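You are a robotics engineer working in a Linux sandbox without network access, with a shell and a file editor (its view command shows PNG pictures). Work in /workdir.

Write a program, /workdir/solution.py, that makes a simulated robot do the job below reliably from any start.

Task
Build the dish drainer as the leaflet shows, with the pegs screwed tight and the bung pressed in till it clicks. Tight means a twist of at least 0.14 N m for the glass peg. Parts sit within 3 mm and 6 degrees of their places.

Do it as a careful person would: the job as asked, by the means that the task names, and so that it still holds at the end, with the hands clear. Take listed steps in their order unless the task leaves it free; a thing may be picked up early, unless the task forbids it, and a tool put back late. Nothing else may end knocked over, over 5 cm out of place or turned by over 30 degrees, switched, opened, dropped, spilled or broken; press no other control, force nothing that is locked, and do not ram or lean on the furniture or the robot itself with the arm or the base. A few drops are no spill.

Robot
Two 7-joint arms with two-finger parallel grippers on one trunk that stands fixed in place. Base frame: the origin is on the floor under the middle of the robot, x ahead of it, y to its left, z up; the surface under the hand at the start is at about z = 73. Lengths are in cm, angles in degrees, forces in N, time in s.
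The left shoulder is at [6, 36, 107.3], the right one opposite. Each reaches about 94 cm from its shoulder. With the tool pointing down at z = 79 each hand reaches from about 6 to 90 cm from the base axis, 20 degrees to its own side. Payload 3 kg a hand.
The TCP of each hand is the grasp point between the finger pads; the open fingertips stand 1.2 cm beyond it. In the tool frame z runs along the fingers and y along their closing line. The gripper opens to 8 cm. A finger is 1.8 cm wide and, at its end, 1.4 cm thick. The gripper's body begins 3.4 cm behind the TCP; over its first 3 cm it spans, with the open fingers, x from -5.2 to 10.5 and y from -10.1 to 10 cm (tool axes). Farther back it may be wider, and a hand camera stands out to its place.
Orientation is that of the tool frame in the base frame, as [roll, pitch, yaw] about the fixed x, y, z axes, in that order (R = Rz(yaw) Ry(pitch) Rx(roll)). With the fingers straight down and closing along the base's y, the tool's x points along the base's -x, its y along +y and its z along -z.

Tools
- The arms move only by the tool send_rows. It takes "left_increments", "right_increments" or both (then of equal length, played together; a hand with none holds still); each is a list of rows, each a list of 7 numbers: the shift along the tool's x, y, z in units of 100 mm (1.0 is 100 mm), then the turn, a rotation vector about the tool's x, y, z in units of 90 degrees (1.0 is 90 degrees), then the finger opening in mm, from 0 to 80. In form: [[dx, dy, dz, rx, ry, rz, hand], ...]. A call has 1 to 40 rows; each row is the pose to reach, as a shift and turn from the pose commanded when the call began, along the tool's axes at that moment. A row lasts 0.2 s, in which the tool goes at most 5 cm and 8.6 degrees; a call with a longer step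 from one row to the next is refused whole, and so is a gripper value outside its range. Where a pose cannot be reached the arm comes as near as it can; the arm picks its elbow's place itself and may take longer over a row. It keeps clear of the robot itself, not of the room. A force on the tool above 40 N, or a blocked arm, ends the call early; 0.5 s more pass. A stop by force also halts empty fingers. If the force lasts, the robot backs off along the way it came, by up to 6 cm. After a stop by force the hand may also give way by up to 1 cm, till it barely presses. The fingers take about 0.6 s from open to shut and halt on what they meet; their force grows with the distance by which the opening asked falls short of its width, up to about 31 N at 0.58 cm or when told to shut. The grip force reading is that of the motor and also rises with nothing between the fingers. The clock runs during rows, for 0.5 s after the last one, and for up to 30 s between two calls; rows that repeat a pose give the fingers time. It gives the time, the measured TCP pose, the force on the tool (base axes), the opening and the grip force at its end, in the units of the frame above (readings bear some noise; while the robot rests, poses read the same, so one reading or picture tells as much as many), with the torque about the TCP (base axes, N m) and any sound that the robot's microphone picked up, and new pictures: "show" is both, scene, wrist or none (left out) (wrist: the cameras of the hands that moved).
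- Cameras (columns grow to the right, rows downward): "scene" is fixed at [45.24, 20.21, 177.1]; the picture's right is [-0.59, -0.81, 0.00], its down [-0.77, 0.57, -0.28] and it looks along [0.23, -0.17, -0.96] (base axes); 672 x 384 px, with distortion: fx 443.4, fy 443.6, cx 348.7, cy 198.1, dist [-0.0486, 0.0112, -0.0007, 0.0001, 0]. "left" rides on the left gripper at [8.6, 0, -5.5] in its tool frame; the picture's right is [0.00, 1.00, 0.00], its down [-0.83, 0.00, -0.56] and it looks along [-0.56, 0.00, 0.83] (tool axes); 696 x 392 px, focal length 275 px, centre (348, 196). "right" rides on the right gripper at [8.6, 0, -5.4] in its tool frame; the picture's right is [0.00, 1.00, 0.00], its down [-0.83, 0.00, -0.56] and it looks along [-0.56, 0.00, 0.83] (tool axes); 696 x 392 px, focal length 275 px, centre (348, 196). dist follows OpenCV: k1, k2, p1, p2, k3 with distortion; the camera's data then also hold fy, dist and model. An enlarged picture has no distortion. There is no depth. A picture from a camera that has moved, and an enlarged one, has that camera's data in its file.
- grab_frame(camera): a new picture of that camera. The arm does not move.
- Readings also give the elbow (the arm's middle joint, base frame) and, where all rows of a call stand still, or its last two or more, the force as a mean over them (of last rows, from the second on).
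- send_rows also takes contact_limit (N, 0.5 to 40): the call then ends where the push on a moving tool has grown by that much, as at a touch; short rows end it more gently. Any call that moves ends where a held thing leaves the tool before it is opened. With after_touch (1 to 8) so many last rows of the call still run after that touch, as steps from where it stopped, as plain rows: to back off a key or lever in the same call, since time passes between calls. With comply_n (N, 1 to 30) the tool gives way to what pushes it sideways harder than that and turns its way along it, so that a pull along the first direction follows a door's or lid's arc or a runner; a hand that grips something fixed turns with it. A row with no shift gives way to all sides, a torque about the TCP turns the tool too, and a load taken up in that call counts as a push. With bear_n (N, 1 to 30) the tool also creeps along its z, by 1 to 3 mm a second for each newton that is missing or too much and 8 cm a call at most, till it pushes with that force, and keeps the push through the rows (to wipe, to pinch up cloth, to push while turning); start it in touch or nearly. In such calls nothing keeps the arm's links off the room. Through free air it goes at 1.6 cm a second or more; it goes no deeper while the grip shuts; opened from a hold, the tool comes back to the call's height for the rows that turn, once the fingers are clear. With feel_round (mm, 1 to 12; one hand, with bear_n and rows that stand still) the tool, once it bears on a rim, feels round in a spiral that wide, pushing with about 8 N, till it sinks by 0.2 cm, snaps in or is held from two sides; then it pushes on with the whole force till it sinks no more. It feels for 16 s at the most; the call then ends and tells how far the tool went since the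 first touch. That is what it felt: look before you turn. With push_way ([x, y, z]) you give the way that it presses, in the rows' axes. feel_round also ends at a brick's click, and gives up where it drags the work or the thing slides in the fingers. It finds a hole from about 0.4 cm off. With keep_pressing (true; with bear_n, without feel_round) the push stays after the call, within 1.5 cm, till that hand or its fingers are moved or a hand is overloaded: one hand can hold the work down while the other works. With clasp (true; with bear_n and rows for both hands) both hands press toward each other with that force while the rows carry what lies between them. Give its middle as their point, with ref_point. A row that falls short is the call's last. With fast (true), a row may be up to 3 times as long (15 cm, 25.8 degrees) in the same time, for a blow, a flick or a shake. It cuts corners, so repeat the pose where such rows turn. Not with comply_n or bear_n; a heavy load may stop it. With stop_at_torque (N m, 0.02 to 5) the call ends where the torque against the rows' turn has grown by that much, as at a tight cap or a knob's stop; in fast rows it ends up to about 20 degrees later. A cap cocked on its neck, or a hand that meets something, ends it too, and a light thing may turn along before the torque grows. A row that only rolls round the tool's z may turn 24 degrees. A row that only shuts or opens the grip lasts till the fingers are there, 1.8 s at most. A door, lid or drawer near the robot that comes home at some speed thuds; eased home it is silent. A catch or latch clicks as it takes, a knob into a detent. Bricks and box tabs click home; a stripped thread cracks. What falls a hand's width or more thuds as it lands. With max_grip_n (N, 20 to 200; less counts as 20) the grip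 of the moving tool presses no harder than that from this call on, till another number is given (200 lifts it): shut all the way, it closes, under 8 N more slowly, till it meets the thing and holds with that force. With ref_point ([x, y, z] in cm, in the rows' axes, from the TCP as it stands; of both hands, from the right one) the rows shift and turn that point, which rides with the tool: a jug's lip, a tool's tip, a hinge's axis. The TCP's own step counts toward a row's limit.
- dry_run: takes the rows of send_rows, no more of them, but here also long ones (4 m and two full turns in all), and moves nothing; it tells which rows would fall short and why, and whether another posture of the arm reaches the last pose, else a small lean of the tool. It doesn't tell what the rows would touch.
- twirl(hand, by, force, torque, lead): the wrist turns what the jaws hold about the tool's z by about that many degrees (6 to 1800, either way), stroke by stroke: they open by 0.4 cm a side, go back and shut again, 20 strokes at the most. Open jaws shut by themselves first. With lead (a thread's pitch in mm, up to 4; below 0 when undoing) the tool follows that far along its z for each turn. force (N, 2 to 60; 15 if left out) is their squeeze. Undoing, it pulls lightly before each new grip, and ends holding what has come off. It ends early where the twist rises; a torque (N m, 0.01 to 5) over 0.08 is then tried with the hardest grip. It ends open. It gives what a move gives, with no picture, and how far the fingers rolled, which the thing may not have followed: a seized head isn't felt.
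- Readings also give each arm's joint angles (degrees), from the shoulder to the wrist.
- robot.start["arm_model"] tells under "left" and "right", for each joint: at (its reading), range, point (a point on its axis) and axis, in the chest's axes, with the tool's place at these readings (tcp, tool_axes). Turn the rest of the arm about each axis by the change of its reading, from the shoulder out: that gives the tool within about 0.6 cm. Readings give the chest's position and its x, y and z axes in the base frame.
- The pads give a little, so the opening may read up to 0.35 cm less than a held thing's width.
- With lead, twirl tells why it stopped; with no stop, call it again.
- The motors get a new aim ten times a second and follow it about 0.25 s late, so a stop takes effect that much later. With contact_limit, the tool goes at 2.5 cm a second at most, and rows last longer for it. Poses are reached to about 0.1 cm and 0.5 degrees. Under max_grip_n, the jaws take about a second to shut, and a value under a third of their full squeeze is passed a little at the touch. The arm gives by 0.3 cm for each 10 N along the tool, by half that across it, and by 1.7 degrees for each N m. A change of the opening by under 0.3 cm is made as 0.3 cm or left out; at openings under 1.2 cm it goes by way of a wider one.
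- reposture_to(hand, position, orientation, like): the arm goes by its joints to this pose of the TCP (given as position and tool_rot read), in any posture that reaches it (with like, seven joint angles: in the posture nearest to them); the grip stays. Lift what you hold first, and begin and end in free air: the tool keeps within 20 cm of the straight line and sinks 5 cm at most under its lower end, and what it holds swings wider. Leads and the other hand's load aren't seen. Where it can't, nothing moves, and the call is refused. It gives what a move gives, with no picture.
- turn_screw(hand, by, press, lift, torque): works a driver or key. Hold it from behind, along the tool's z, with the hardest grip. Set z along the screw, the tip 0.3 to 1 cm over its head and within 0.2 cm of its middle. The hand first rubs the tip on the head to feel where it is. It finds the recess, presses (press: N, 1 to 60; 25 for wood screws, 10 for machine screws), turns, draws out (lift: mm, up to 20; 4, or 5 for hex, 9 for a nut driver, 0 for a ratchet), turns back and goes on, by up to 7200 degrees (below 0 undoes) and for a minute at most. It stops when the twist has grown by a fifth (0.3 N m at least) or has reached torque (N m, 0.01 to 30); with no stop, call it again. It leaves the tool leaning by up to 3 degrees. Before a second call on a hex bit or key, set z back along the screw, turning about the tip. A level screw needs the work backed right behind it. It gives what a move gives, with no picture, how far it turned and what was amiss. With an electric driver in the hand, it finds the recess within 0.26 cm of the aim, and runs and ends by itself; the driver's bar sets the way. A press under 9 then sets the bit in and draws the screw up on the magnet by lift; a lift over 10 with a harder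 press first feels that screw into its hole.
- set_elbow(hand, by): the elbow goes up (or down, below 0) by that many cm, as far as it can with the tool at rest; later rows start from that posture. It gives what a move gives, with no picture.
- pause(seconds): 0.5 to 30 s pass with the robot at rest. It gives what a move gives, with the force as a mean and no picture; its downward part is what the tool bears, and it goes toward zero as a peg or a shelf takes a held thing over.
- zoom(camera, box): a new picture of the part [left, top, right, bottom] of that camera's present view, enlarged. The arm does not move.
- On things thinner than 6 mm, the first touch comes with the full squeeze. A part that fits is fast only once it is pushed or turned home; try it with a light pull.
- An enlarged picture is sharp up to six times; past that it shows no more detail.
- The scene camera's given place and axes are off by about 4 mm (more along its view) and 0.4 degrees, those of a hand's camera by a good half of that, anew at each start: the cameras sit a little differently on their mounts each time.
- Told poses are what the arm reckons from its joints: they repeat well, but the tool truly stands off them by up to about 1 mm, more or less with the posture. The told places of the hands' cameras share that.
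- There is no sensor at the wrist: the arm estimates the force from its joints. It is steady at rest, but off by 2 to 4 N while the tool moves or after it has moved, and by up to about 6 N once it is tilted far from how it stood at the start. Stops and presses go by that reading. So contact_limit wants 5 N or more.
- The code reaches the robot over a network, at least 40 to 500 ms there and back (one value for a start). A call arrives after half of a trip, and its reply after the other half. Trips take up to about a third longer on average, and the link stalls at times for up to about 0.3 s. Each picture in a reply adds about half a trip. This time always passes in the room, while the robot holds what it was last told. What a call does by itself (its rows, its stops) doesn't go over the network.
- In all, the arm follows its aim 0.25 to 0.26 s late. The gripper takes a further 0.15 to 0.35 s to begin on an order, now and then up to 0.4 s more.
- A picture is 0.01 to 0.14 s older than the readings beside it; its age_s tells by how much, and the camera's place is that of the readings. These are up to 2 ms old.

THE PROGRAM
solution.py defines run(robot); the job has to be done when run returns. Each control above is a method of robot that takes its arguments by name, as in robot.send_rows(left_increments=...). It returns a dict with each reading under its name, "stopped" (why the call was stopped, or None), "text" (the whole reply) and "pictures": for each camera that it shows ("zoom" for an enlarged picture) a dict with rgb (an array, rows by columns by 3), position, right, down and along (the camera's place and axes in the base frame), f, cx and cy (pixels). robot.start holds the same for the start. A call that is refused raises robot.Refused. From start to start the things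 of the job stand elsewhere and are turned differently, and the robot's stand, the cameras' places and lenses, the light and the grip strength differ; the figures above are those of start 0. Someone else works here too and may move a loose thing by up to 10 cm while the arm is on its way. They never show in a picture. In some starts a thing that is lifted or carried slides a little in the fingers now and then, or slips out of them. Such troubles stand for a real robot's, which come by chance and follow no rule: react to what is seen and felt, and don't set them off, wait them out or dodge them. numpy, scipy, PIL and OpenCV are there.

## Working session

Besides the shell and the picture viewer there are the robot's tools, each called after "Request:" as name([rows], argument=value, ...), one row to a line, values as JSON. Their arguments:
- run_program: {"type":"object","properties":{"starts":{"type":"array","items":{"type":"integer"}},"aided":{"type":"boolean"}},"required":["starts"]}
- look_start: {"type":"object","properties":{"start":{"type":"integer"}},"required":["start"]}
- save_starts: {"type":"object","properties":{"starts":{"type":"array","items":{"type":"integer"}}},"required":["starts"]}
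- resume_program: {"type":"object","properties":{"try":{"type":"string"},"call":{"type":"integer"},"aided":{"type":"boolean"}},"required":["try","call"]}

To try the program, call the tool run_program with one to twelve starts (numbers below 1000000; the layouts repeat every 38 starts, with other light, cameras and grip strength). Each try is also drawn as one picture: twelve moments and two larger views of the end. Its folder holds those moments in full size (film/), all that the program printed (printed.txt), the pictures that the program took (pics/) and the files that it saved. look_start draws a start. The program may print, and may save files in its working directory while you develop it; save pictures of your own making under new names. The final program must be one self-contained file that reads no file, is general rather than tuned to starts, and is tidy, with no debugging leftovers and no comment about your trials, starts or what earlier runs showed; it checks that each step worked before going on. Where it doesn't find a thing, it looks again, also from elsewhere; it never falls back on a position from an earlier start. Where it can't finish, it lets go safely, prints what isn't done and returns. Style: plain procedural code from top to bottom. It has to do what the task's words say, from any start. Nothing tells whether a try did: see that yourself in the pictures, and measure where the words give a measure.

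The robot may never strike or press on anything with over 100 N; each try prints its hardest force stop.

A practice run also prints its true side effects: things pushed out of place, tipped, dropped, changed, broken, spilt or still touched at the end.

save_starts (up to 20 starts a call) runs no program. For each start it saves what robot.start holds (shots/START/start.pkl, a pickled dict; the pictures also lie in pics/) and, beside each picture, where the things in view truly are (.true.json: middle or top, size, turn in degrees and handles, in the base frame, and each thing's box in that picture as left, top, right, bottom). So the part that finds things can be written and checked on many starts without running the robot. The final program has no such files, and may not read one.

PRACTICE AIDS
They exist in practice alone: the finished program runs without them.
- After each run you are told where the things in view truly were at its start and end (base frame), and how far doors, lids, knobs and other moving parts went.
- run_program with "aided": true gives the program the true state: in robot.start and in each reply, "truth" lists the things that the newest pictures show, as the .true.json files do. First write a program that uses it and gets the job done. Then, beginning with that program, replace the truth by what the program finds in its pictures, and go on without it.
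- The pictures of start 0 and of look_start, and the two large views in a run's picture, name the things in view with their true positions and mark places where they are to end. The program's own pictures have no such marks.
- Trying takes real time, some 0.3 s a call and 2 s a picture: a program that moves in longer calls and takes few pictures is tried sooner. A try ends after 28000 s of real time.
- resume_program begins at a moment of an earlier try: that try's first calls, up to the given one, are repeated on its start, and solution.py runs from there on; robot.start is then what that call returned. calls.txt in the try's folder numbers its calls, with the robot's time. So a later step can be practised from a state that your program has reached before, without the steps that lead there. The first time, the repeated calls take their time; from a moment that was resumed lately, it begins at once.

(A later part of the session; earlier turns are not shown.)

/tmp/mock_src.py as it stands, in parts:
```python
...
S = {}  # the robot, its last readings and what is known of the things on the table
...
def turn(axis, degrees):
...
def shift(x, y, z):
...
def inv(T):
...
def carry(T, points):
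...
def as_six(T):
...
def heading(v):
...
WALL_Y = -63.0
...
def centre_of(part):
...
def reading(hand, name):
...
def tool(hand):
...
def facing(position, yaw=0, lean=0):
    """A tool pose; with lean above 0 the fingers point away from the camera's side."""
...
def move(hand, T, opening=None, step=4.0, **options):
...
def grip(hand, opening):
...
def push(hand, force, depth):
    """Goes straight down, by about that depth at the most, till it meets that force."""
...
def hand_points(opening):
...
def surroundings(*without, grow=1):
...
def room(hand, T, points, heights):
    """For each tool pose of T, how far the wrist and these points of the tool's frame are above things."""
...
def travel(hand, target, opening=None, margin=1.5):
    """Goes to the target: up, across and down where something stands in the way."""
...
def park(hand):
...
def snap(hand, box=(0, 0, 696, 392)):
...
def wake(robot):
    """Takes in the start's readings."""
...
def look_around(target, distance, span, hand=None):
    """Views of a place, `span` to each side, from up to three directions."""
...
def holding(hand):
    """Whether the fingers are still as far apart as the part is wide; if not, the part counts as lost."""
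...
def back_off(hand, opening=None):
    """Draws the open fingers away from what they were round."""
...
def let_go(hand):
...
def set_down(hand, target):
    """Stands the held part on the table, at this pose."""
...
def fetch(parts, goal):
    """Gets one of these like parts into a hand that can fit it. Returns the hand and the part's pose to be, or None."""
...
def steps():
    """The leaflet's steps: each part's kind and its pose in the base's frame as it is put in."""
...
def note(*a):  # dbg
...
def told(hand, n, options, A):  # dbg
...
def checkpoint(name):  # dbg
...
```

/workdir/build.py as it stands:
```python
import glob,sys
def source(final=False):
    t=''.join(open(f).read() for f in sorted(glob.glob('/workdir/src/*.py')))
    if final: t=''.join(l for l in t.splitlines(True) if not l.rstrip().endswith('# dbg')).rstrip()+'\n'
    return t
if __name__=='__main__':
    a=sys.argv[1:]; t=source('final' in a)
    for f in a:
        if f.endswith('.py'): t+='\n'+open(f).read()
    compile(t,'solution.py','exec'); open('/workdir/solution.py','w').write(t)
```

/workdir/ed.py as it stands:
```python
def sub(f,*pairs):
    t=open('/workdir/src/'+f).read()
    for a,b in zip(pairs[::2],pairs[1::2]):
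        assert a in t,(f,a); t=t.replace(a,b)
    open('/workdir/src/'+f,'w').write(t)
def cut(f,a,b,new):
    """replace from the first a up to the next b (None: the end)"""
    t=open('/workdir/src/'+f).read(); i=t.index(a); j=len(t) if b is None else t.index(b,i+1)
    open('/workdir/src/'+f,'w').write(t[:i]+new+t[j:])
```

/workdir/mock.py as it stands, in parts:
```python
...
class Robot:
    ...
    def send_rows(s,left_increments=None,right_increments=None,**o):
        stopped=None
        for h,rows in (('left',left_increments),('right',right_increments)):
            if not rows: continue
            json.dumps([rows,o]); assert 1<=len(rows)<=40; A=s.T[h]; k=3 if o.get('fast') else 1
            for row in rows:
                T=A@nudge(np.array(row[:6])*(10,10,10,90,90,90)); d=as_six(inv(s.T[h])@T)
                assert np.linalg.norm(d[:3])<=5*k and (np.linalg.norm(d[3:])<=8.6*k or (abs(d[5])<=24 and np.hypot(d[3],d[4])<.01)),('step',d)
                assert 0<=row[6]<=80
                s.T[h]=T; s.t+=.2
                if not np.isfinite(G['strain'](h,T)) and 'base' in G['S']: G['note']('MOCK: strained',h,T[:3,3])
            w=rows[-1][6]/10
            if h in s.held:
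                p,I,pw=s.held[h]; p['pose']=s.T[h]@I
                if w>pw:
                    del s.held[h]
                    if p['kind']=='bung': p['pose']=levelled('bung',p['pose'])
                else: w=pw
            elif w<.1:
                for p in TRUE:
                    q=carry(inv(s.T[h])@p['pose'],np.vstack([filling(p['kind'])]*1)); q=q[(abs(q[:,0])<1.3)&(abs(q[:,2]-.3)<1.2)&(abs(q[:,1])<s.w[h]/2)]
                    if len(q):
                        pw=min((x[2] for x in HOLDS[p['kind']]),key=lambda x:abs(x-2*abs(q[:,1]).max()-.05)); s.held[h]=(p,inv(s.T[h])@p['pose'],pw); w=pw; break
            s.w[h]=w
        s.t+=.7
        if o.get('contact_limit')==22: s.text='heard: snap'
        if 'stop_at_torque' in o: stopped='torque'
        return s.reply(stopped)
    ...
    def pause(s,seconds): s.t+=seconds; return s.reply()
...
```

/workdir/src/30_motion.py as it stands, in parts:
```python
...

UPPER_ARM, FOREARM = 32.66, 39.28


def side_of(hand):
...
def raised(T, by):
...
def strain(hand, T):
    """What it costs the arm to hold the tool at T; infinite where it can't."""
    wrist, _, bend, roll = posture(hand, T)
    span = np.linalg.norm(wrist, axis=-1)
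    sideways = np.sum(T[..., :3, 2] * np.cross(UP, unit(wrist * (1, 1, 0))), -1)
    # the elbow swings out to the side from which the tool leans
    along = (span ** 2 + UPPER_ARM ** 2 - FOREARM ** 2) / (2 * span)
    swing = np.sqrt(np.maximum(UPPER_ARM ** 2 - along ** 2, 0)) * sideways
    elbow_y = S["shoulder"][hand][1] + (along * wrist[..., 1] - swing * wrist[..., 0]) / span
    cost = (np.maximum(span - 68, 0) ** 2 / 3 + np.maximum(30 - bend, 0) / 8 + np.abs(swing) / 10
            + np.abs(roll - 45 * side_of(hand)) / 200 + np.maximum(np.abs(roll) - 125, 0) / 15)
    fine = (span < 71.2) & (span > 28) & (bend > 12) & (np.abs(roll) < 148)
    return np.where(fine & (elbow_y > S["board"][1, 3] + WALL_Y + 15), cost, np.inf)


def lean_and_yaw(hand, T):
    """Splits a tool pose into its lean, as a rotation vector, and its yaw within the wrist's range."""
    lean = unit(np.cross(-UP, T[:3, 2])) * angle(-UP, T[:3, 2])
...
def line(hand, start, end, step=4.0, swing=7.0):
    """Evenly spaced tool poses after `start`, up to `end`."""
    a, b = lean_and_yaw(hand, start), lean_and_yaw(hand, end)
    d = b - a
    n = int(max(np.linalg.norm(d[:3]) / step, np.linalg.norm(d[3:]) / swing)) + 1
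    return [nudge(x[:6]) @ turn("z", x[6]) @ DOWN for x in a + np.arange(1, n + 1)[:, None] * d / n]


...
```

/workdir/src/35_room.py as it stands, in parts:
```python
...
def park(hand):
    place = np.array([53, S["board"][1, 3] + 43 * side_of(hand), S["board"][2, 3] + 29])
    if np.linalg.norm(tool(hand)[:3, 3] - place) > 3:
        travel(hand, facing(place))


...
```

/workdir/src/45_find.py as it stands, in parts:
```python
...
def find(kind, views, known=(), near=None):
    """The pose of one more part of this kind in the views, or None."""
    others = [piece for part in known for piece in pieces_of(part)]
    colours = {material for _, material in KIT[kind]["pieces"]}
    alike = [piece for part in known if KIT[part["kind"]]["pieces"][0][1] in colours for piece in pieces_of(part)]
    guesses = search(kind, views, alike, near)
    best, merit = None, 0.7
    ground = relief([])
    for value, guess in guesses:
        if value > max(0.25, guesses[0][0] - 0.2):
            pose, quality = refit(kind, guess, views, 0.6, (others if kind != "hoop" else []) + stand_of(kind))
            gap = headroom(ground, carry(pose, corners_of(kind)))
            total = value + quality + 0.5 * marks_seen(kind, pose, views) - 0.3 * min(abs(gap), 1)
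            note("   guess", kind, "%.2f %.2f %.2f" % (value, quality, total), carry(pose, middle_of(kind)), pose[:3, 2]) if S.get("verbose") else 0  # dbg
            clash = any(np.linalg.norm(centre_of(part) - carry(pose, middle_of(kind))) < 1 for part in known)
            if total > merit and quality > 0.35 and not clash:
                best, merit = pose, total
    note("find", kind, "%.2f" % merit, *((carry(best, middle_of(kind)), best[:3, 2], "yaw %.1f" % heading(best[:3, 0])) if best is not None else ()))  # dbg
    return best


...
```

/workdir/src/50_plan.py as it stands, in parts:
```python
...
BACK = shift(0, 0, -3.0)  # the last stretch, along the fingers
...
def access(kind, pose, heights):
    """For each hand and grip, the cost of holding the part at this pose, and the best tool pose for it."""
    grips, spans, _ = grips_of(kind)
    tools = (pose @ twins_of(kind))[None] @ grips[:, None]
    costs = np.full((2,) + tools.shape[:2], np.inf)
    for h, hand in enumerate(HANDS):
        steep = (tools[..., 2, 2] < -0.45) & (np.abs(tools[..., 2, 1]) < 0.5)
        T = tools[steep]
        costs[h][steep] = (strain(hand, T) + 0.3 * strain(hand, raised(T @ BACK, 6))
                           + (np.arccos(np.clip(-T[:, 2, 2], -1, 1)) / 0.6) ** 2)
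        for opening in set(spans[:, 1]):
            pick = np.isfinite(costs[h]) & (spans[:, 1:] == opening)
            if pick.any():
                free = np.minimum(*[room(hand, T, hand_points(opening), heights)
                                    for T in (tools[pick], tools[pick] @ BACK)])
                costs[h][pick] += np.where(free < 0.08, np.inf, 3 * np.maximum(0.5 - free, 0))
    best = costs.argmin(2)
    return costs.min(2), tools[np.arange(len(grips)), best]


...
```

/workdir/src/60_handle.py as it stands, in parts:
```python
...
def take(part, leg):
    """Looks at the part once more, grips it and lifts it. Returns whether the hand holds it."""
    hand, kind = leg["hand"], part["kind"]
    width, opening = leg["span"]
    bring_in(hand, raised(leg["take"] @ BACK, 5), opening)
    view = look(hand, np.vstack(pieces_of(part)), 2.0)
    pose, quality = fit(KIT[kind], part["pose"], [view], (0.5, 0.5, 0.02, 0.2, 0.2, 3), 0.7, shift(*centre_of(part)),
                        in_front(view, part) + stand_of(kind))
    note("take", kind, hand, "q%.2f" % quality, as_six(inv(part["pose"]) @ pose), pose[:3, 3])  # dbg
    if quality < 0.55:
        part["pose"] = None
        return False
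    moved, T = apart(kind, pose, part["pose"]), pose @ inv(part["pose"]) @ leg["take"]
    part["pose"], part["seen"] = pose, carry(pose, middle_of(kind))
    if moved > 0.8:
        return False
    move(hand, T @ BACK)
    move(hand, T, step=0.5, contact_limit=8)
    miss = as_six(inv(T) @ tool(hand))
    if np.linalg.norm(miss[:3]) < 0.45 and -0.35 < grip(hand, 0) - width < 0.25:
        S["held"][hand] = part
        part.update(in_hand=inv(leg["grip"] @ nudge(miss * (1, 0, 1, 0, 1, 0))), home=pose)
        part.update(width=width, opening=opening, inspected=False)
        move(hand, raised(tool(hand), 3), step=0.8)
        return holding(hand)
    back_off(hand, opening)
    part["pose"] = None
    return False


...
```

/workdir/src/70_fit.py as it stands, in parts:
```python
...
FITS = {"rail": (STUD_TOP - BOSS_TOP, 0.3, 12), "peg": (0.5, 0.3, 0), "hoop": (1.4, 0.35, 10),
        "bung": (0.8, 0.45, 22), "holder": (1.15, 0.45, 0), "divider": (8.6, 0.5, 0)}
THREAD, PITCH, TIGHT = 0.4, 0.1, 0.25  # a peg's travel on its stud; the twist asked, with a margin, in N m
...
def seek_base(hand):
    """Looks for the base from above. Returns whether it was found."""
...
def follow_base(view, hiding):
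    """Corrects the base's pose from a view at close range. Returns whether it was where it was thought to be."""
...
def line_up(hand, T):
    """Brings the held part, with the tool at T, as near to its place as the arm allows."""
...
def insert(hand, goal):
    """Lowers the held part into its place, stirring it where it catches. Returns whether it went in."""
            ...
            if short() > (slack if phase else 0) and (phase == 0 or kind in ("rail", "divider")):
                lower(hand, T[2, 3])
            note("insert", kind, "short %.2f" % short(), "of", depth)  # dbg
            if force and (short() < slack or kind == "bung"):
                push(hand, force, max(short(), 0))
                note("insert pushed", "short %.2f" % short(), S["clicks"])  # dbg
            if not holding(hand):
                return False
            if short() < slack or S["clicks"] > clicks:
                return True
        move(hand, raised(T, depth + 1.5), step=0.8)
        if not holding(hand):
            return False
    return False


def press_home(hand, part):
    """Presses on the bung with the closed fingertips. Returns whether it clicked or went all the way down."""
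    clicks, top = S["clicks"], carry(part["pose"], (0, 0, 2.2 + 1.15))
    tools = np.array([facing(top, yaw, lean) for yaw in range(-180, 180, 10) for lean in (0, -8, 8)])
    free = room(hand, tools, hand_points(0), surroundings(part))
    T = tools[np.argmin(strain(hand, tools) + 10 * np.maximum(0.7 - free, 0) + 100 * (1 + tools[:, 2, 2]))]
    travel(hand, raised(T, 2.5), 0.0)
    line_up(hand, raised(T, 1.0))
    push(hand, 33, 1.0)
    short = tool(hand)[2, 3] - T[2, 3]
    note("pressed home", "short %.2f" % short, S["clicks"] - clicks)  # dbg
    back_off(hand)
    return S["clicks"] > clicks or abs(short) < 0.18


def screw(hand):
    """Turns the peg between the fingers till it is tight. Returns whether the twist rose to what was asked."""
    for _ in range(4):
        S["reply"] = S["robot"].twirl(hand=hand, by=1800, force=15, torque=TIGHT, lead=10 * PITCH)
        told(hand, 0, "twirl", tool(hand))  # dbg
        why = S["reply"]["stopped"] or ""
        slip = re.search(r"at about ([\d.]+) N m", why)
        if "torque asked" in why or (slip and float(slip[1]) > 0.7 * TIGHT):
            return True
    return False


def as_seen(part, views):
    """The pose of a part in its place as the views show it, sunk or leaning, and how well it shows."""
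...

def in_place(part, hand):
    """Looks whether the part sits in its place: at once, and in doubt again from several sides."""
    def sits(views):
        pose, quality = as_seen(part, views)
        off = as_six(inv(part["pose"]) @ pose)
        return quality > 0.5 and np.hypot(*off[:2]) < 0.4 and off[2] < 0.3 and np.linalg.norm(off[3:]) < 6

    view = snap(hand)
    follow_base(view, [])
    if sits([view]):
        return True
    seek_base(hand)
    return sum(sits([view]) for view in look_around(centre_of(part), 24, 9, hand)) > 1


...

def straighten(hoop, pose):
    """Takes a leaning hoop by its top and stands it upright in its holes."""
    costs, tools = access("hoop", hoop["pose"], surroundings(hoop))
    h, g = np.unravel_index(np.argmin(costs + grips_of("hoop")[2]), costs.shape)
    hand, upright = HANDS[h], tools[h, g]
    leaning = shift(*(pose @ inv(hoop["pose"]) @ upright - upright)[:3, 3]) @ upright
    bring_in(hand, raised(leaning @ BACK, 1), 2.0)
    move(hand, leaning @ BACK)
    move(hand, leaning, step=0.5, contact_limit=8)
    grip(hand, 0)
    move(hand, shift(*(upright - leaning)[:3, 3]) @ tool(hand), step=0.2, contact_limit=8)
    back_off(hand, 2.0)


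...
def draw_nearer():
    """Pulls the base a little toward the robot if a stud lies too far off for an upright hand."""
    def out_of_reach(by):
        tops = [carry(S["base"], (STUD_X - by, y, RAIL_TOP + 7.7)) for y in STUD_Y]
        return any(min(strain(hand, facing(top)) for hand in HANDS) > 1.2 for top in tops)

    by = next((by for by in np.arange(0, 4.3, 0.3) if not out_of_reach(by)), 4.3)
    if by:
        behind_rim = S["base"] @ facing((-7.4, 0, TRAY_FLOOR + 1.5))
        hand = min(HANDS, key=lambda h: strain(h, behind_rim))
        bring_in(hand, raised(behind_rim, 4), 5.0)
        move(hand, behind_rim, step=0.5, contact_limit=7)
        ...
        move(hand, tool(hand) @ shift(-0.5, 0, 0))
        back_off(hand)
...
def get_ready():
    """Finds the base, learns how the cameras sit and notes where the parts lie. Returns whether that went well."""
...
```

```bash
cd /workdir; cat t33.py; cat t13.py; cat t10.py
```

```text
from t20 import *
import sys
ims=[]
for s in (13,0,2,3,4,5,8,9,10,12,15,18):
    V=views('013',s); L=[l.split() for l in open(f'runs/013_start{s}/log.txt')]; pics=[]
    for l in L:
        if len(l)>2 and l[2]=='pic': pics.append(int(l[1][1:]))
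        if 'find' in l and 'rail' in l: break
    vs=[V(n) for n in pics[-3:]]
    for p in S['parts']:
        if p['kind']!='rail': continue
        c=shift(*centre_of(p)); out=[]
        P=p['pose']
        if P[2,2]<-.7: P=P@shift(0,0,1)@FLIPPED@shift(0,0,-1)
        for r in (0,90,180,270):
            T=P@shift(0,0,1)@turn('x',r)@shift(0,0,-1); T,q=refit('rail',T,vs)
            out.append('%.2f/%.2f'%(q,marks_seen('rail',T,vs)))
        print(s,centre_of(p).round(1),p['pose'][2,2].round(1),*out)
        if s==13:
            for v in vs:
                im,f=crop(v,carry(P,corners_of('rail')),440,6); dots(im,f(carry(P,np.vstack([r[0][::8] for r in rail_holes()[:7]])))); ims.append(im)
grid(ims,3)
from t10 import *
def scene(s):
    r=R(); r.start=pickle.load(open(f'shots/{s}/start.pkl','rb')); wake(r); S['logfile']='-'
    tr=truth(s); pg=[t['centre'] for t in tr if 'peg' in t['name']]; B=np.array([min(c[0] for c in pg)+10.5,pg[0][1]+33.5,74]); S['board']=S['base']=shift(*B)
    P=[('peg',shift(*B+(-10.5+5.8*k,-33.5,0))) for k in range(4)]+[('hoop',shift(*B+(8,21.6+3.2*k,.4))) for k in range(5)]+[('divider',shift(*B+(-7.3,22.8,0))@turn('z',90))]
    for t in tr:
        for k in ('rail','bung','holder'):
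            if k in t['name']:
                tilt=t['tilt'] if t['tilt']>80 else 0
                rest=turn('z',t['yaw']+(90 if k=='holder' else 0))@turn('x' if k=='rail' else 'y',180 if tilt>150 else 90 if tilt else 0)
                P.append((k,shift(*t['centre'])@rest@shift(*-middle_of(k))))
    S['parts']=[{'kind':k,'pose':T} for k,T in P]
def goals():
    B=S['base']
    return [('rail',B@shift(x,3.5,1.6)@turn('z',90)) for x in (5.5,-5.5)]+[('peg',B@shift(x,y,3.6)) for x in (5.5,-5.5) for y in STUD_Y]+[('hoop',B@shift(0,3.5+y,2.1)) for y in HOOP_HOLES]+[('bung',B@shift(*DRAIN[:2],.8)),('holder',B@shift(*FRAME,.8)),('divider',B@shift(*FRAME,1.1)@turn('z',90))]
def desc(T): return 'y%.0f/%.0f'%(heading(-T[:3,0]),angle(-UP,T[:3,2]))
if __name__=='__main__':
  for s in map(int,sys.argv[1:]):
    scene(s); t0=time.time(); out=[]
    for kind,goal in goals():
        ps=[p for p in S['parts'] if p['kind']==kind and not p.get('done')]
        if not ps: continue
        p=min(ps,key=lambda p:(p['pose'][1,3]*(-1 if kind=='rail' else 1)+p['pose'][0,3]*.01)); o=kind[:3]+':'
        for k in range(5):
            leg=route(p,goal,surroundings(p))
            if leg is None:
                o+='NONE'
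                if kind=='rail':
                    leg=route(p,goal,surroundings(*[q for q in S['parts'] if q['kind']=='peg'],p)); o+='(ok w/o pegs)' if leg else ''
                break
            G=leg['grip']; o+='%s[%.1f %s>%s s%.1f] '%(leg['hand'][0],leg['cost'],desc(leg['take']),desc(leg['leave']),carry(G,(0,0,.3))[0])
            if leg['last']: break
            p['pose']=leg['leave']@inv(G)
        p['pose']=goal; p['done']=1; out.append(o)
    print(s,S['base'][:2,3],'%.0fs'%(time.time()-t0),'; '.join(out))
import build,glob,json,pickle,mont,geo,sys,time
exec(build.source())
class R: pass
def load(run,s):
    r=R(); r.start=pickle.load(open(f'shots/{s}/start.pkl','rb')); wake(r); S['logfile']='-'
    S.update(pickle.load(open(f'runs/{run}_start{s}/state.pkl','rb')))
    S['board']=S['base']=shift(*S['base'][:3,3])@turn('z',heading(S['base'][:3,0]))
    f=sorted(glob.glob(f'runs/{run}_start{s}/pics/*zoom.png'))
    return [make_view('right' if i<11 else 'left',geo.load(x),8.) for i,x in enumerate(f)]
def truth(s):
    T={}
    for c in ('scene','left','right'):
        d=json.load(open(f'shots/{s}/pics/000_{c}.true.json'))
        for t in d['things']: T[(t['name'],tuple(t['centre']))]=t
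    return list(T.values())
if __name__=='__main__':
  for s in map(int,sys.argv[1:]):
    V=load('007',s); tr=truth(s); S['logfile']='/dev/null'; t0=time.time(); out=[]
    for kinds,views in ((('rail','peg','bung'),V[7:9]),(('bung',),V[9:11]),(('holder','hoop','divider'),V[17:19])):
        known=[]
        for kind in kinds:
            for k in range(KIT[kind]['count']):
                T=find(kind,views,known)
                if T is None: out.append(kind+' MISSING'); continue
                p={'kind':kind,'pose':T}; known.append(p); c=centre_of(p)
                t=min((t for t in tr if kind in t['name']),key=lambda t:np.linalg.norm(c-t['centre']))
                e=c-t['centre']; tl=angle(UP,T[:3,2])
                bad=np.abs(e).max()>.35 or abs(tl-t['tilt'])>4
                out.append((kind+' %s t%.0f/%d'%(e,tl,t['tilt'])) if bad else '%s %.2f'%(kind[:2],np.linalg.norm(e[:2])))
    print(s,'%.0fs'%(time.time()-t0),'; '.join(out))
```

```bash
cd /workdir; for s in 0 2 4 5 8 10 15 18; do echo "== $s"; awk '/STEP 11/{f=1} /STEP 12/{f=0} f' runs/013_start$s/log.txt | grep -E "insert|pressed|heard|in hand|in place|socket|leg " | sed -E 's/ +/ /g; s/\[ /[/g; s/ \]/]/g; s/ q \[[^]]*\]//; s/ T \[[^]]*\]//; s/stopped in row.*heard/heard/' | cut -d' ' -f3- | cut -c1-100 | head -24; done
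```

```text
== 0
leg holder left 10.1 False [61.26 32.19 82.37 -0. -0. 0. 60.93] [51.48 -1.4 81.37 -0. -0. 0. -0.]
in hand holder q0.67 [-0.01 0.02 0.08 0.12 0.22 -0.09]
leg holder right 5.3 True [51.48 -1.4 81.37 -0. -0. 0. 0.] [74.15 -13.19 82.95 0. -0. 0. -0.26]
in hand holder q0.66 [0.02 -0.02 -0.06 0.46 0.27 0.12]
socket q1.00 [-0.01 0.01 -0. 0. -0. -0.01]
insert corner dipped 0.33
insert corner dipped 0.42
insert holder short 1.09 of 1.15
insert wiggled short 0.01
insert holder short 0.01 of 1.15
in place holder q0.79 [-0.03 0.02 -0.06 -0.52 0.17 0.17]
== 2
leg holder left 8.3 True [70.11 38.56 82.3 13.15 -7.21 0. 61.26] [75.44 -8.29 82.98 0.13 -15. 0. 0.5
in hand holder q0.70 [0.09 -0.01 0.05 0.05 -0.11 0.06]
socket q1.00 [0.03 -0.03 -0. -0. -0. 0.01]
insert corner dipped 0.56
insert corner dipped 1.02
insert holder short -0.12 of 1.15
in place holder q0.75 [-0.01 0.03 -0.13 0.07 0.36 0.26]
== 4
leg holder left 8.0 True [49.33 42.74 81.98 -16.08 -5.78 0. 45.72] [69.07 -8.37 83.12 -0.1 -7.5 0. -
in hand holder q0.66 [0.06 0.02 -0.11 -0.28 -1.15 -0.14]
socket q0.93 [-0.08 -0.01 0. 0. -0. 0.]
insert corner dipped 0.12
insert corner dipped 0.91
insert holder short 0.17 of 1.15
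in place holder q0.64 [0.03 -0.02 -0.19 0.51 0.47 0.25]
== 5
leg holder left 11.4 False [62.35 33.44 82.3 -10.64 -0.81 0. 65.32] [46.53 -6.57 81.46 -0. -0. 0. 0.
in hand holder q0.67 [0.11 -0. 0.13 -0.38 0.49 0.21]
leg holder right 6.1 True [46.53 -6.57 81.46 -0. -0. 0. 0.] [69.24 -19.19 83.08 0. -0. 0. -0.18]
in hand holder q0.72 [0.11 -0.04 -0.09 0.27 0.29 0.53]
socket q1.00 [0.03 -0.02 -0. 0. -0. -0.01]
insert corner dipped 0.29
insert corner dipped 1.01
insert holder short 0.17 of 1.15
in place holder q0.83 [0.01 -0. -0.09 0.12 -0.02 0.73]
== 8
leg holder right 5.7 True [52.99 26.67 82.46 6.86 3.02 -0. 113.77] [69.68 -18. 83.01 -0.23 -7.5 0. -
leg holder right 5.8 True [53.03 26.67 82.38 6.87 3.01 -0. 113.67] [69.68 -18. 83.01 -0.23 -7.5 0. -
leg holder right 5.8 True [53.02 26.68 82.38 6.87 3.01 -0. 113.66] [69.68 -18. 83.01 -0.23 -7.5 0. -
leg holder right 5.8 True [53.01 26.69 82.38 6.87 3. -0. 113.57] [69.68 -18. 83.01 -0.23 -7.5 0. -1.
leg holder right 5.8 True [53.02 26.67 82.38 6.86 3.02 -0. 113.75] [69.68 -18. 83.01 -0.23 -7.5 0. -
leg holder right 5.8 True [53.02 26.67 82.38 6.87 3.02 -0. 113.72] [69.68 -18. 83.01 -0.23 -7.5 0. -
leg holder right 5.8 True [53.02 26.68 82.38 6.86 3.02 -0. 113.76] [69.68 -18. 83.01 -0.23 -7.5 0. -
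leg holder right 5.8 True [53.05 26.66 82.38 6.86 3.03 -0. 113.84] [69.68 -18. 83.01 -0.23 -7.5 0. -
leg holder right 5.8 True [53.02 26.67 82.38 6.85 3.04 -0. 113.94] [69.68 -18. 83.01 -0.23 -7.5 0. -
leg holder right 5.8 True [53.03 26.68 82.38 6.86 3.03 -0. 113.83] [69.68 -18. 83.01 -0.23 -7.5 0. -
leg holder right 5.8 True [53.02 26.68 82.38 6.86 3.04 -0. 113.91] [69.68 -18. 83.01 -0.23 -7.5 0. -
leg holder right 5.8 True [53.03 26.67 82.38 6.86 3.02 -0. 113.76] [69.68 -18. 83.01 -0.23 -7.5 0. -
== 10
leg holder left 8.0 True [55.35 31.53 82.36 14.86 2.01 -0. -82.3] [69.26 -13.79 83.01 -0.06 -15. 0. 
in hand holder q0.70 [0.13 0.01 0.12 -0.1 1.07 -0.37]
socket q0.00 [0. -0. 0. 0. 0. 0.]
insert corner dipped 0.51
insert corner dipped 1.10
insert holder short -0.12 of 1.15
in place holder q0.75 [-0.01 -0.01 -0.08 0.27 0.3 0.06]
== 15
leg holder left 12.3 False [60.2 29.85 82.27 12.88 -6.52 0. -67.83] [56.58 9.54 81.39 0. 15. -0. 0.]
in hand holder q0.86 [0.09 0. 0.09 0.09 0.44 0.07]
leg holder right 5.3 True [56.51 9.54 81.4 0. -0. 0. -0.] [75.69 -18.96 83.04 -0. -0. 0. -3.16]
in hand holder q0.76 [0.04 -0.02 -0.04 0.15 0.18 0.27]
socket q1.00 [0.07 -0.02 0. -0. 0. 0.01]
insert corner dipped 0.42
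insert corner dipped 0.93
insert holder short -0.10 of 1.15
in place holder q0.84 [-0.02 0.01 -0.15 -0.32 -0.03 -0.]
== 18
leg holder right 7.4 True [55.19 26.01 82.39 -3.04 -6.86 0. -23.93] [69.49 -18.69 83. -0.01 -7.5 0. 
leg holder right 7.3 True [55.2 26.03 82.39 -2.99 -6.88 0. -23.53] [69.49 -18.69 83. -0.01 -7.5 0. -
leg holder right 7.3 True [55.2 26.02 82.39 -3. -6.87 0. -23.6] [69.49 -18.69 83. -0.01 -7.5 0. -0.1
leg holder right 7.3 True [55.13 26.07 82.54 -2.29 -5.71 0. -23.3] [69.49 -18.69 83. -0.01 -7.5 0. -
leg holder right 7.3 True [55.2 26.04 82.39 -3. -6.87 0. -23.57] [69.49 -18.69 83. -0.01 -7.5 0. -0.
leg holder right 7.3 True [55.14 26.09 82.54 -2.37 -5.71 0. -23.29] [69.49 -18.69 83. -0.01 -7.5 0. 
leg holder right 7.4 True [55.11 26.08 82.51 -2.5 -5.68 0. -23.36] [69.49 -18.69 83. -0.01 -7.5 0. -
leg holder right 7.1 True [55.13 26.11 82.54 -1.95 -5.82 0. -23.25] [69.49 -18.69 83. -0.01 -7.5 0. 
leg holder right 7.3 True [55.13 26.1 82.55 -2.28 -5.7 0. -23.32] [69.49 -18.69 83. -0.01 -7.5 0. -0
leg holder right 7.3 True [55.11 26.08 82.55 -2.31 -5.58 0. -23.35] [69.49 -18.69 83. -0.01 -7.5 0. 
leg holder right 7.2 True [55.16 26.09 82.54 -2.03 -5.89 0. -23.26] [69.49 -18.69 83. -0.01 -7.5 0. 
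leg holder right 7.4 True [55.21 26.03 82.39 -3.02 -6.87 0. -23.7] [69.49 -18.69 83. -0.01 -7.5 0. -
```

```bash
cd /workdir; for s in 0 2 4 5 8 10 15 18; do echo "== $s"; awk '/STEP 10 /{f=1} /STEP 11 /{f=0} f' runs/013_start$s/log.txt | grep -E "insert|pressed|heard|leg " | sed -E 's/ +/ /g; s/\[ /[/g; s/ \]/]/g; s/ q \[[^]]*\]//; s/ T \[[^]]*\]//; s/stopped in row.*heard/heard/; s/insert //; s/leg bung (.).* (True|False).*/\1 \2/; s/ of 0.8//; s/short //; s/.* F (\[[^]]*\]).*heard.*/SNAP \1/' | cut -d' ' -f3- | cut -c1-40 | tr '\n' ';' | cut -c1-700; echo; done; grep -h "heard" runs/013_start*/log.txt | sed -E 's/.* F (\[[^]]*\]).*(contact=[0-9]+|bear_n=[0-9]+)?.*(heard[^|]*).*/\1 \2 \3/' | sort | uniq -c | head -30
```

```text
== 0
r True;bung 0.81;2.3 1.2];pushed 0.12 1;

== 2
r True;bung 0.96;pushed 0.80 0;wiggled 0.76;bung 0.76;pushed 0.77 0;wiggled 0.78;bung 0.78;pushed 0.80 0;wiggled 0.75;bung 0.75;pushed 0.79 0;bung 0.86;pushed 0.78 0;wiggled 0.76;bung 0.76;pushed 0.80 0;wiggled 0.78;bung 0.78;pushed 0.80 0;wiggled 0.78;bung 0.78;pushed 0.80 0;bung 0.99;pushed 0.82 0;wiggled 0.77;bung 0.77;pushed 0.79 0;wiggled 0.74;bung 0.74;pushed 0.78 0;wiggled 0.75;bung 0.75;pushed 0.79 0;r True;bung 0.88;pushed 0.54 0;wiggled 0.54;bung 0.54;pushed 0.55 0;wiggled 0.52;bung 0.52;pushed 0.53 0;wiggled 0.55;bung 0.55;pushed 0.55 0;bung 0.85;pushed 0.32 0;1. 5.6];pressed home 0.10 1;

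== 4
r True;r True;bung 0.82;1.4 3.6];pushed 0.23 1;

== 5
r True;bung 0.80;0.8 -0.6];pushed -0.03 1;

== 8
r True;r False;r True;bung 0.67;pushed 0.34 0;-0.5 3.4];pressed home 0.12 1;

== 10
r True;bung 0.77;-1.3 1.7];pushed -0.03 1;

== 15
r False;r True;bung 0.66;pushed 0.51 0;wiggled 0.50;bung 0.50;pushed 0.50 0;wiggled 0.49;bung 0.49;pushed 0.51 0;wiggled 0.48;bung 0.48;pushed 0.48 0;bung 0.71;pushed 0.52 0;wiggled 0.50;bung 0.50;pushed 0.50 0;wiggled 0.51;bung 0.51;pushed 0.51 0;wiggled 0.64;bung 0.64;pushed 0.46 0;bung 0.70;pushed 0.51 0;wiggled 0.47;bung 0.47;pushed 0.49 0;wiggled 0.49;bung 0.49;pushed 0.50 0;wiggled 0.48;bung 0.48;pushed 0.48 0;r True;r True;bung 0.71;pushed 0.55 0;wiggled 0.54;bung 0.54;pushed 0.55 0;wiggled 0.52;bung 0.52;pushed 0.56 0;wiggled 0.53;bung 0.53;pushed 0.56 0;bung 0.68;pushed 0.54 0;wiggled 0.50;bung 0.50;pushed 0.52 0;wiggled 0.48;bung 0.48;pushed 0.51 0;wiggled 0.51;bung 0.51;pushed 0.5

== 18
r True;bung 0.96;pushed 0.90 0;wiggled 0.86;bung 0.86;pushed 0.72 0;wiggled 0.74;bung 0.74;pushed 0.66 0;wiggled 0.61;bung 0.61;pushed 0.40 0;-0.6 2.3];pressed home 0.18 1;

      1 [ 1.1  0.8 -0.6]  heard: snap 
      1 [-0.5  1.4  3.6]  heard: snap 
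      1 [-0.6 -1.3  1.7]  heard: snap 
      1 [-0.9 -2.   2.6]  heard: snap 
      1 [-1.8 -0.5  3.4]  heard: snap 
      1 [-2.5 -0.6  2.3]  heard: snap 
      1 [1.8 1.  5.6]  heard: snap 
      1 [2.  2.3 1.2]  heard: snap 
```

```bash
cd /workdir; cat > /tmp/p.py <<'EOF'
from ed import *
sub('30_motion.py',
'''UPPER_ARM, FOREARM = 32.66, 39.28
''','''UPPER_ARM, FOREARM = 32.66, 39.28
PARK = np.array([53, 43, 29])  # where a hand waits: ahead of the robot, aside of the board's middle, above it
''',
'''    fine = (span < 71.2) & (span > 28) & (bend > 12) & (np.abs(roll) < 148)
    return np.where(fine & (elbow_y > S["board"][1, 3] + WALL_Y + 15), cost, np.inf)
''','''    fine = (span < 71.2) & (span > 28) & (bend > 12) & (np.abs(roll) < 148)
    fine &= elbow_y > S["board"][1, 3] + WALL_Y + 15
    for back in (0, 20.7):  # it keeps off the other hand's waiting place
        fine &= side_of(hand) * (T[..., 1, 3] - back * T[..., 1, 2] - S["board"][1, 3]) > 22 - PARK[1]
    return np.where(fine, cost, np.inf)
''',
'''np.linalg.norm(d[3:]) / swing)) + 1''','''(np.linalg.norm(d[3:6]) + abs(d[6])) / swing)) + 1''')
sub('35_room.py',
'''    place = np.array([53, S["board"][1, 3] + 43 * side_of(hand), S["board"][2, 3] + 29])
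''','''    place = PARK * (1, side_of(hand), 1) + S["board"][:3, 3] * (0, 1, 1)
''')
sub('50_plan.py',
'''0.3 * strain(hand, raised(T @ BACK, 6))''','''0.3 * np.minimum(strain(hand, raised(T @ BACK, 6)), 10)''')
sub('60_handle.py',
'''home=pose)''','''home=T @ inv(leg["grip"]))''')
sub('45_find.py',
'''    best, merit = None, 0.7
''','''    if kind == "rail":  # its four long sides differ only in their holes
        guesses += [(value, guess @ shift(0, 0, 1) @ turn("x", roll) @ shift(0, 0, -1))
                    for value, guess in guesses[:1] for roll in (90, 180, 270)]
    best, merit = None, 0.7
''')
sub('70_fit.py',
'''np.arange(0, 4.3, 0.3) if not out_of_reach(by)), 4.3)''','''np.arange(0, 4.6, 0.3) if not out_of_reach(by)), 4.6)''')
EOF
python3 /tmp/p.py; grep -n "base q" runs/013_start{2,9,12,15}/log.txt | awk -F'log.txt:' '{print $1, $2}' | sed -E 's/ +/ /g' | awk '{a[$1]=$0; if(!($1 in b)) b[$1]=$0} END{for(k in a){print b[k]; print a[k]}}' | cut -c1-170; python3 t13.py 3 8 9 12 18 13 | cut -c1-900
```

```text
runs/013_start15/ 4:4.4 #3 find base q0.79 [76.75 -6.33 74.16 0. 0. -0.89]
runs/013_start15/ 1082:1882.5 #683 base q0.99 [-0.02 -0.01 -0.01 0. -0. -0. ] [-3.07 -0.32 0. -0. -0. -3.23]
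runs/013_start9/ 4:3.0 #3 find base q0.97 [76.24 8.66 73.74 0. 0. 0.2 ]
runs/013_start9/ 161:198.5 #110 base q1.00 [ 0.1 0.14 -0.01 -0. 0. 0.35] [-3.83 -0.03 0.03 -0. -0. 0.48]
runs/013_start2/ 4:5.7 #3 find base q0.99 [76.61 3.33 74.28 -0. -0. 0.16]
runs/013_start2/ 763:1402.8 #484 base q1.00 [-0.01 -0.01 -0.01 0. -0. 0.01] [-4.05 0.26 0.02 0. -0. 0.04]
runs/013_start12/ 4:3.9 #3 find base q0.66 [76.45 8.96 73.86 0. 0. 0.04]
runs/013_start12/ 164:240.2 #111 base q0.95 [-0.09 0.13 0.01 0. 0. 0. ] [-3.94 0.17 0.09 0. -0. 0.15]
3 [66.5  8.5] 31s rai:r[10.4 y180/15>y90/15 s1.5] ; rai:r[23.3 y-0/8>y60/8 s10.1] r[5.8 y60/0>y90/0 s-0.0] ; peg:r[4.7 y15/0>y30/0 s0.0] ; peg:r[8.5 y15/8>y30/8 s0.0] l[4.0 y-45/0>y-15/0 s0.0] ; peg:r[4.1 y15/0>y30/0 s0.0] ; peg:r[8.5 y15/8>y30/8 s0.0] l[4.0 y-45/0>y-15/0 s0.0] ; hoo:l[5.3 y-0/0>y-0/0 s0.0] ; hoo:l[5.3 y-0/0>y-0/0 s0.0] ; hoo:l[4.1 y-0/0>y-0/0 s0.0] ; hoo:l[4.1 y-0/0>y-0/0 s0.0] ; hoo:l[4.1 y-0/0>y-0/0 s0.0] ; bun:r[9.3 y-29/0>y-60/0 s-0.0] ; hol:l[5.1 y-89/0>y-0/0 s0.0] ; div:l[4.9 y-0/0>y-0/0 s0.0] 
8 [66.5 -6.5] 51s rai:r[5.1 y-0/0>y90/0 s0.0] ; rai:r[54.7 y-3/15>y45/15 s9.8] r[36.8 y45/30>y135/60 s-0.3] l[16.8 y-135/60>y-90/30 s0.1] ; peg:r[4.9 y-0/0>y15/0 s0.0] ; peg:r[6.4 y-0/0>y30/0 s0.0] ; peg:r[4.1 y-0/0>y15/0 s0.0] ; peg:r[4.1 y-0/0>y45/0 s0.0] ; hoo:l[5.5 y-0/0>y-0/0 s0.0] ; hoo:l[5.4 y-0/0>y-0/0 s0.0] ; hoo:l[4.3 y-0/0>y-0/0 s0.0] ; hoo:l[4.3 y-0/0>y-0/0 s0.0] ; hoo:l[4.2 y-0/0>y-0/0 s0.0] ; bun:r[25.8 y126/15>y-0/15 s-0.0] r[17.5 y90/53>y135/38 s-0.2] ; hol:l[10.0 y-66/23>y180/23 s0.0] ; div:l[10.6 y-0/23>y180/23 s0.0] 
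9 [76.5  8.5] 13s rai:r[15.4 y-0/0>y90/0 s-0.0] l[10.1 y-90/0>y-90/0 s-1.5] ; rai:NONE(ok w/o pegs); peg:NONE; peg:r[8.3 y15/0>y30/0 s0.0] l[4.2 y-45/0>y-15/0 s0.0] ; peg:r[4.0 y15/0>y30/0 s0.0] ; peg:r[8.9 y15/8>y45/8 s0.0] l[4.1 y-30/0>y-15/0 s0.0] ; hoo:l[6.8 y-0/0>y-0/0 s-1.0] ; hoo:l[6.6 y-0/0>y-0/0 s1.0] ; hoo:l[5.1 y-0/8>y-0/8 s0.0] ; hoo:l[5.1 y-0/8>y-0/8 s0.0] ; hoo:l[5.0 y-0/8>y-0/8 s0.0] ; bun:r[8.8 y10/15>y-45/15 s0.1] ; hol:l[9.3 y-80/23>y-0/23 s0.0] ; div:l[9.6 y-0/15>y180/15 s0.0] 
12 [76.5  8.5] 27s rai:r[15.4 y-0/0>y90/0 s-0.0] l[10.1 y-90/0>y-90/0 s-1.5] ; rai:NONE(ok w/o pegs); peg:NONE; peg:r[8.3 y15/0>y30/0 s0.0] l[4.2 y-45/0>y-15/0 s0.0] ; peg:r[4.0 y15/0>y30/0 s0.0] ; peg:r[8.9 y15/8>y45/8 s0.0] l[4.1 y-30/0>y-15/0 s0.0] ; hoo:l[6.8 y-0/0>y-0/0 s1.0] ; hoo:l[6.6 y-0/0>y-0/0 s1.0] ; hoo:l[5.1 y-0/8>y-0/8 s0.0] ; hoo:l[5.1 y-0/8>y-0/8 s0.0] ; hoo:l[5.0 y-0/8>y-0/8 s0.0] ; bun:r[13.1 y-14/23>y135/23 s-0.1] ; hol:l[8.3 y-18/23>y180/23 s0.0] ; div:l[9.6 y-0/15>y180/15 s0.0] 
18 [66.5 -6.5] 30s rai:r[5.1 y-0/0>y90/0 s0.0] ; rai:r[23.9 y-0/8>y90/8 s10.1] l[6.6 y-90/0>y-90/0 s-0.0] ; peg:r[4.9 y-0/0>y15/0 s0.0] ; peg:r[6.4 y-0/0>y30/0 s0.0] ; peg:r[4.1 y-0/0>y15/0 s0.0] ; peg:r[4.1 y-0/0>y45/0 s0.0] ; hoo:l[5.5 y-0/0>y-0/0 s0.0] ; hoo:l[5.4 y-0/0>y-0/0 s0.0] ; hoo:l[4.3 y-0/0>y-0/0 s0.0] ; hoo:l[4.3 y-0/0>y-0/0 s0.0] ; hoo:l[4.2 y-0/0>y-0/0 s0.0] ; bun:r[24.8 y-90/0>y-0/15 s-0.0] r[17.5 y90/53>y135/38 s-0.2] ; hol:l[9.0 y-23/23>y180/23 s0.0] ; div:l[10.7 y-0/23>y180/23 s0.0] 
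13 [66.5  3.5] 40s rai:r[8.0 y5/0>y90/0 s-1.5] ; rai:r[23.3 y-0/8>y60/8 s10.1] r[6.5 y60/0>y90/0 s0.0] ; peg:r[4.9 y-0/0>y30/0 s0.0] ; peg:r[8.5 y-0/8>y30/8 s0.0] l[4.0 y-45/0>y-15/0 s0.0] ; peg:r[4.0 y-0/0>y30/0 s0.0] ; peg:r[4.0 y-0/0>y45/0 s0.0] ; hoo:l[5.4 y-0/0>y-0/0 s0.0] ; hoo:l[5.3 y-0/0>y-0/0 s0.0] ; hoo:l[4.2 y-0/0>y-0/0 s0.0] ; hoo:l[4.2 y-0/0>y-0/0 s0.0] ; hoo:l[4.1 y-0/0>y-0/0 s0.0] ; bun:r[46.3 y-50/23>y90/53 s0.2] l[26.3 y180/15>y-0/15 s-0.0] r[17.0 y90/53>y135/38 s-0.2] ; hol:l[5.7 y-15/0>y-0/0 s0.0] ; div:l[5.1 y-0/0>y-0/0 s0.0] 
```

```bash
cd /workdir; cat > /tmp/p.py <<'EOF'
from ed import *
sub('70_fit.py',
'''"bung": (0.8, 0.45, 22)''','''"bung": (0.8, 0.65, 27)''',
'''            if short() < slack or S["clicks"] > clicks:
                return True
''','''            if short() < slack or S["clicks"] > clicks or (kind == "bung" and phase == 2):
                return True
''')
cut('70_fit.py','def press_home(','def screw(','''def press_home(hand, part):
    """Presses on the bung with the closed fingertips. Returns whether it clicked or went all the way down."""
    clicks, top = S["clicks"], carry(part["pose"], (0, 0, 2.2 + 1.15))
    tools = np.array([facing(top, yaw, lean) for yaw in range(-180, 180, 10) for lean in (0, -8, 8)])
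    free = room(hand, tools, hand_points(0), surroundings(part))
    T = tools[np.argmin(strain(hand, tools) + 10 * np.maximum(0.7 - free, 0) + 100 * (1 + tools[:, 2, 2]))]
    travel(hand, raised(T, 2.5), 0.0)
    for force in (31, 36):
        if S["clicks"] == clicks:
            line_up(hand, raised(T, 1.1))
            push(hand, force, 1.1)
    short = tool(hand)[2, 3] - T[2, 3]
    note("pressed home", "short %.2f" % short, S["clicks"] - clicks)  # dbg
    back_off(hand)
    return S["clicks"] > clicks or abs(short) < 0.18


''')
cut('70_fit.py','def in_place(','def straighten(','''def in_place(part, hand, proud=0.3):
    """Looks whether the part sits in its place: at once, and in doubt again from several sides."""
    def sits(views):
        pose, quality = as_seen(dict(part, pose=raised(part["pose"], proud - 0.3)), views)
        off = as_six(inv(part["pose"]) @ pose)
        return quality > 0.5 and np.hypot(*off[:2]) < 0.4 and off[2] < proud and np.linalg.norm(off[3:]) < 6

    view = snap(hand)
    follow_base(view, [])
    if sits([view]):
        return True
    seek_base(hand)
    return sum(sits([view]) for view in look_around(centre_of(part), 24, 9, hand)) > 1


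def install(kind, goal):
    """Fetches a part of this kind and fits it at the goal, a pose in the base's frame. Returns whether it sits."""
    parts = [part for part in S["parts"] if part["kind"] == kind and not part["fitted"]]
    for _ in range(5):
        got = fetch(parts, S["base"] @ goal)
        if got is None:
            return False
        hand, turned = got[0], inv(S["base"]) @ got[1]
        part, clicks = S["held"][hand], S["clicks"]
        if insert(hand, turned):
            tight = kind == "peg" and screw(hand)
            let_go(hand)
            part["pose"], part["fitted"] = S["base"] @ raised(turned, -THREAD * (kind == "peg")), True
            if tight or S["clicks"] > clicks:
                in_place(part, hand)  # dbg
                return True
            if kind == "bung":
                if in_place(part, hand, 0.9) and press_home(hand, part):
                    return True
            elif in_place(part, hand):
                return kind != "peg"
            part["pose"], part["fitted"] = None, False
        elif holding(hand):
            set_down(hand, part["home"])
        parts = [part]
    return False


''')
EOF
python3 /tmp/p.py; sed -i "s/if o.get('contact_limit')==22/if o.get('contact_limit')==27/" mock.py
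cat > e10.py <<'EOF'
def lean_of(hand, hoop):
    view = snap(hand); pose, q = as_seen(hoop, [view])
    return pose, np.degrees(np.arcsin(pose[1, 2]))
def drag(hand, hoop, pose, how):
    up = hoop['pose']; top0 = carry(up, (0, 0, 8.52 + 1.15)); top1 = top0.copy(); top1[:2] = carry(pose, (0, 0, 8.52))[:2]
    way = np.sign(top0[1] - top1[1])
    yaw = heading(S['base'][:3, 0]) + (-90 if how == 'x' else 0)
    off = np.array([0, way * 0.45 * (how == 'y1'), 0])
    T = facing(top1 + off, yaw)
    travel(hand, raised(T, 2.5), 0.0); line_up(hand, raised(T, 0.5))
    move(hand, raised(tool(hand), -1.0), step=0.08, contact_limit=5)
    z = tool(hand)[2, 3] - T[2, 3]; f = reading(hand, 'contact_force')[2]
    move(hand, shift(*(top0 - top1)) @ raised(tool(hand), -0.05), step=0.1)
    move(hand, raised(tool(hand), 1), step=0.2)
    travel(hand, raised(facing(top0, heading(S['base'][:3, 0])), 6), 2.0)
    return z, f
def run(robot):
    try:
        wake(robot); get_ready(); checkpoint('ready'); draw_nearer()
        st = steps()
        for kind, goal in st[:2]: note('STEP', kind, install(kind, goal))
        goal = st[8][1]; note('STEP', install('hoop', goal)); checkpoint('h')
        hoop = [p for p in S['parts'] if p['kind'] == 'hoop' and p['fitted']][0]; hand = 'left'
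        goal = inv(S['base']) @ hoop['pose']
        pose, lean = lean_of(hand, hoop); rng = np.random.default_rng(int(S['base'][0, 3] * 1000)); nd = int(rng.integers(3))
        for v in np.concatenate([rng.permutation(6) for _ in range(4)]):
            depth = 0.9 if v in (4, 5) else 0.3
            up = facing(carry(hoop['pose'], (0, 0, 8.23 + depth)), heading(S['base'][:3, 0]))
            leaning = shift(*(pose @ inv(hoop['pose']) @ up - up)[:3, 3] * (1, 1, 0)) @ up
            move(hand, leaning @ BACK, 2.0); move(hand, leaning, step=0.5, contact_limit=8)
            w = grip(hand, 0)
            if w < 0.3: note('MISSED'); back_off(hand, 2.0); break
            move(hand, raised(up, 0.3), step=0.3); move(hand, raised(up, 3), step=0.8)
            hoop.update(in_hand=inv(up) @ hoop['pose'], width=0.57, opening=2.0, fitted=False); S['held'][hand] = hoop
            FITS['hoop'] = (1.4, 0.35, 10)
            if not insert(hand, goal): note('NOT IN'); break
            seat = (S['base'] @ goal @ inv(hoop['in_hand']))[2, 3]
            if v in (1, 5): move(hand, raised(tool(hand), 0.2), step=0.1)
            if v == 2: move(hand, raised(tool(hand), 0.5), step=0.15)
            if v == 3: move(hand, raised(tool(hand), -0.25), step=0.1)
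            z, f = tool(hand)[2, 3] - seat, reading(hand, 'contact_force')
            let_go(hand); hoop['pose'], hoop['fitted'] = S['base'] @ goal, True
            pose, lean = lean_of(hand, hoop)
            note('RES', v, 'w %.2f z %.2f' % (w, z), f, 'lean %.2f' % lean)
            if abs(lean) > 1.2:
                S['reply'] = robot.pause(seconds=2); told(hand, 0, 'pause', tool(hand))
                pose, l2 = lean_of(hand, hoop); how = ('x', 'y0', 'y1')[nd % 3]; nd += 1
                z, f = drag(hand, hoop, pose, how)
                pose, l3 = lean_of(hand, hoop)
                note('DRAG', how, '%.2f %.2f z %.2f f %.1f => %.2f' % (lean, l2, z, f, l3))
        park('left')
    except Exception:
        note(traceback.format_exc()); print(traceback.format_exc()[-200:])
EOF
python3 mock.py 0 e10.py; grep -E "RES|DRAG|Trace|MISS|NOT|STEP|Error" /tmp/mock/log.txt | head -12
```

```text
sim 141 s, calls 109, cpu 6 s strained rows: 0
63.5 #54 STEP rail True
87.8 #69 STEP rail True
112.4 #87 STEP True
132.0 #103 RES 3 w 0.57 z -1.35 [0. 0. 0.] lean 0.00
136.2 #106 MISSED
```

```bash
cd /workdir; sed 's/abs(lean) > 1.2/abs(lean) > -1/; s/way = np.sign(top0\[1\] - top1\[1\])/way = 1/' e10.py > /tmp/e10m.py; python3 mock.py 0 /tmp/e10m.py; grep -E "RES|DRAG|Trace|MISS|NOT|STEP|Error" /tmp/mock/log.txt | head -12; python3 build.py e10.py
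```

```text
sim 154 s, calls 118, cpu 5 s strained rows: 0
63.5 #54 STEP rail True
87.8 #69 STEP rail True
112.4 #87 STEP True
132.0 #103 RES 3 w 0.57 z -1.35 [0. 0. 0.] lean 0.00
144.6 #112 DRAG y1 0.00 0.00 z -0.50 f 0.0 => 0.00
148.8 #115 MISSED
```

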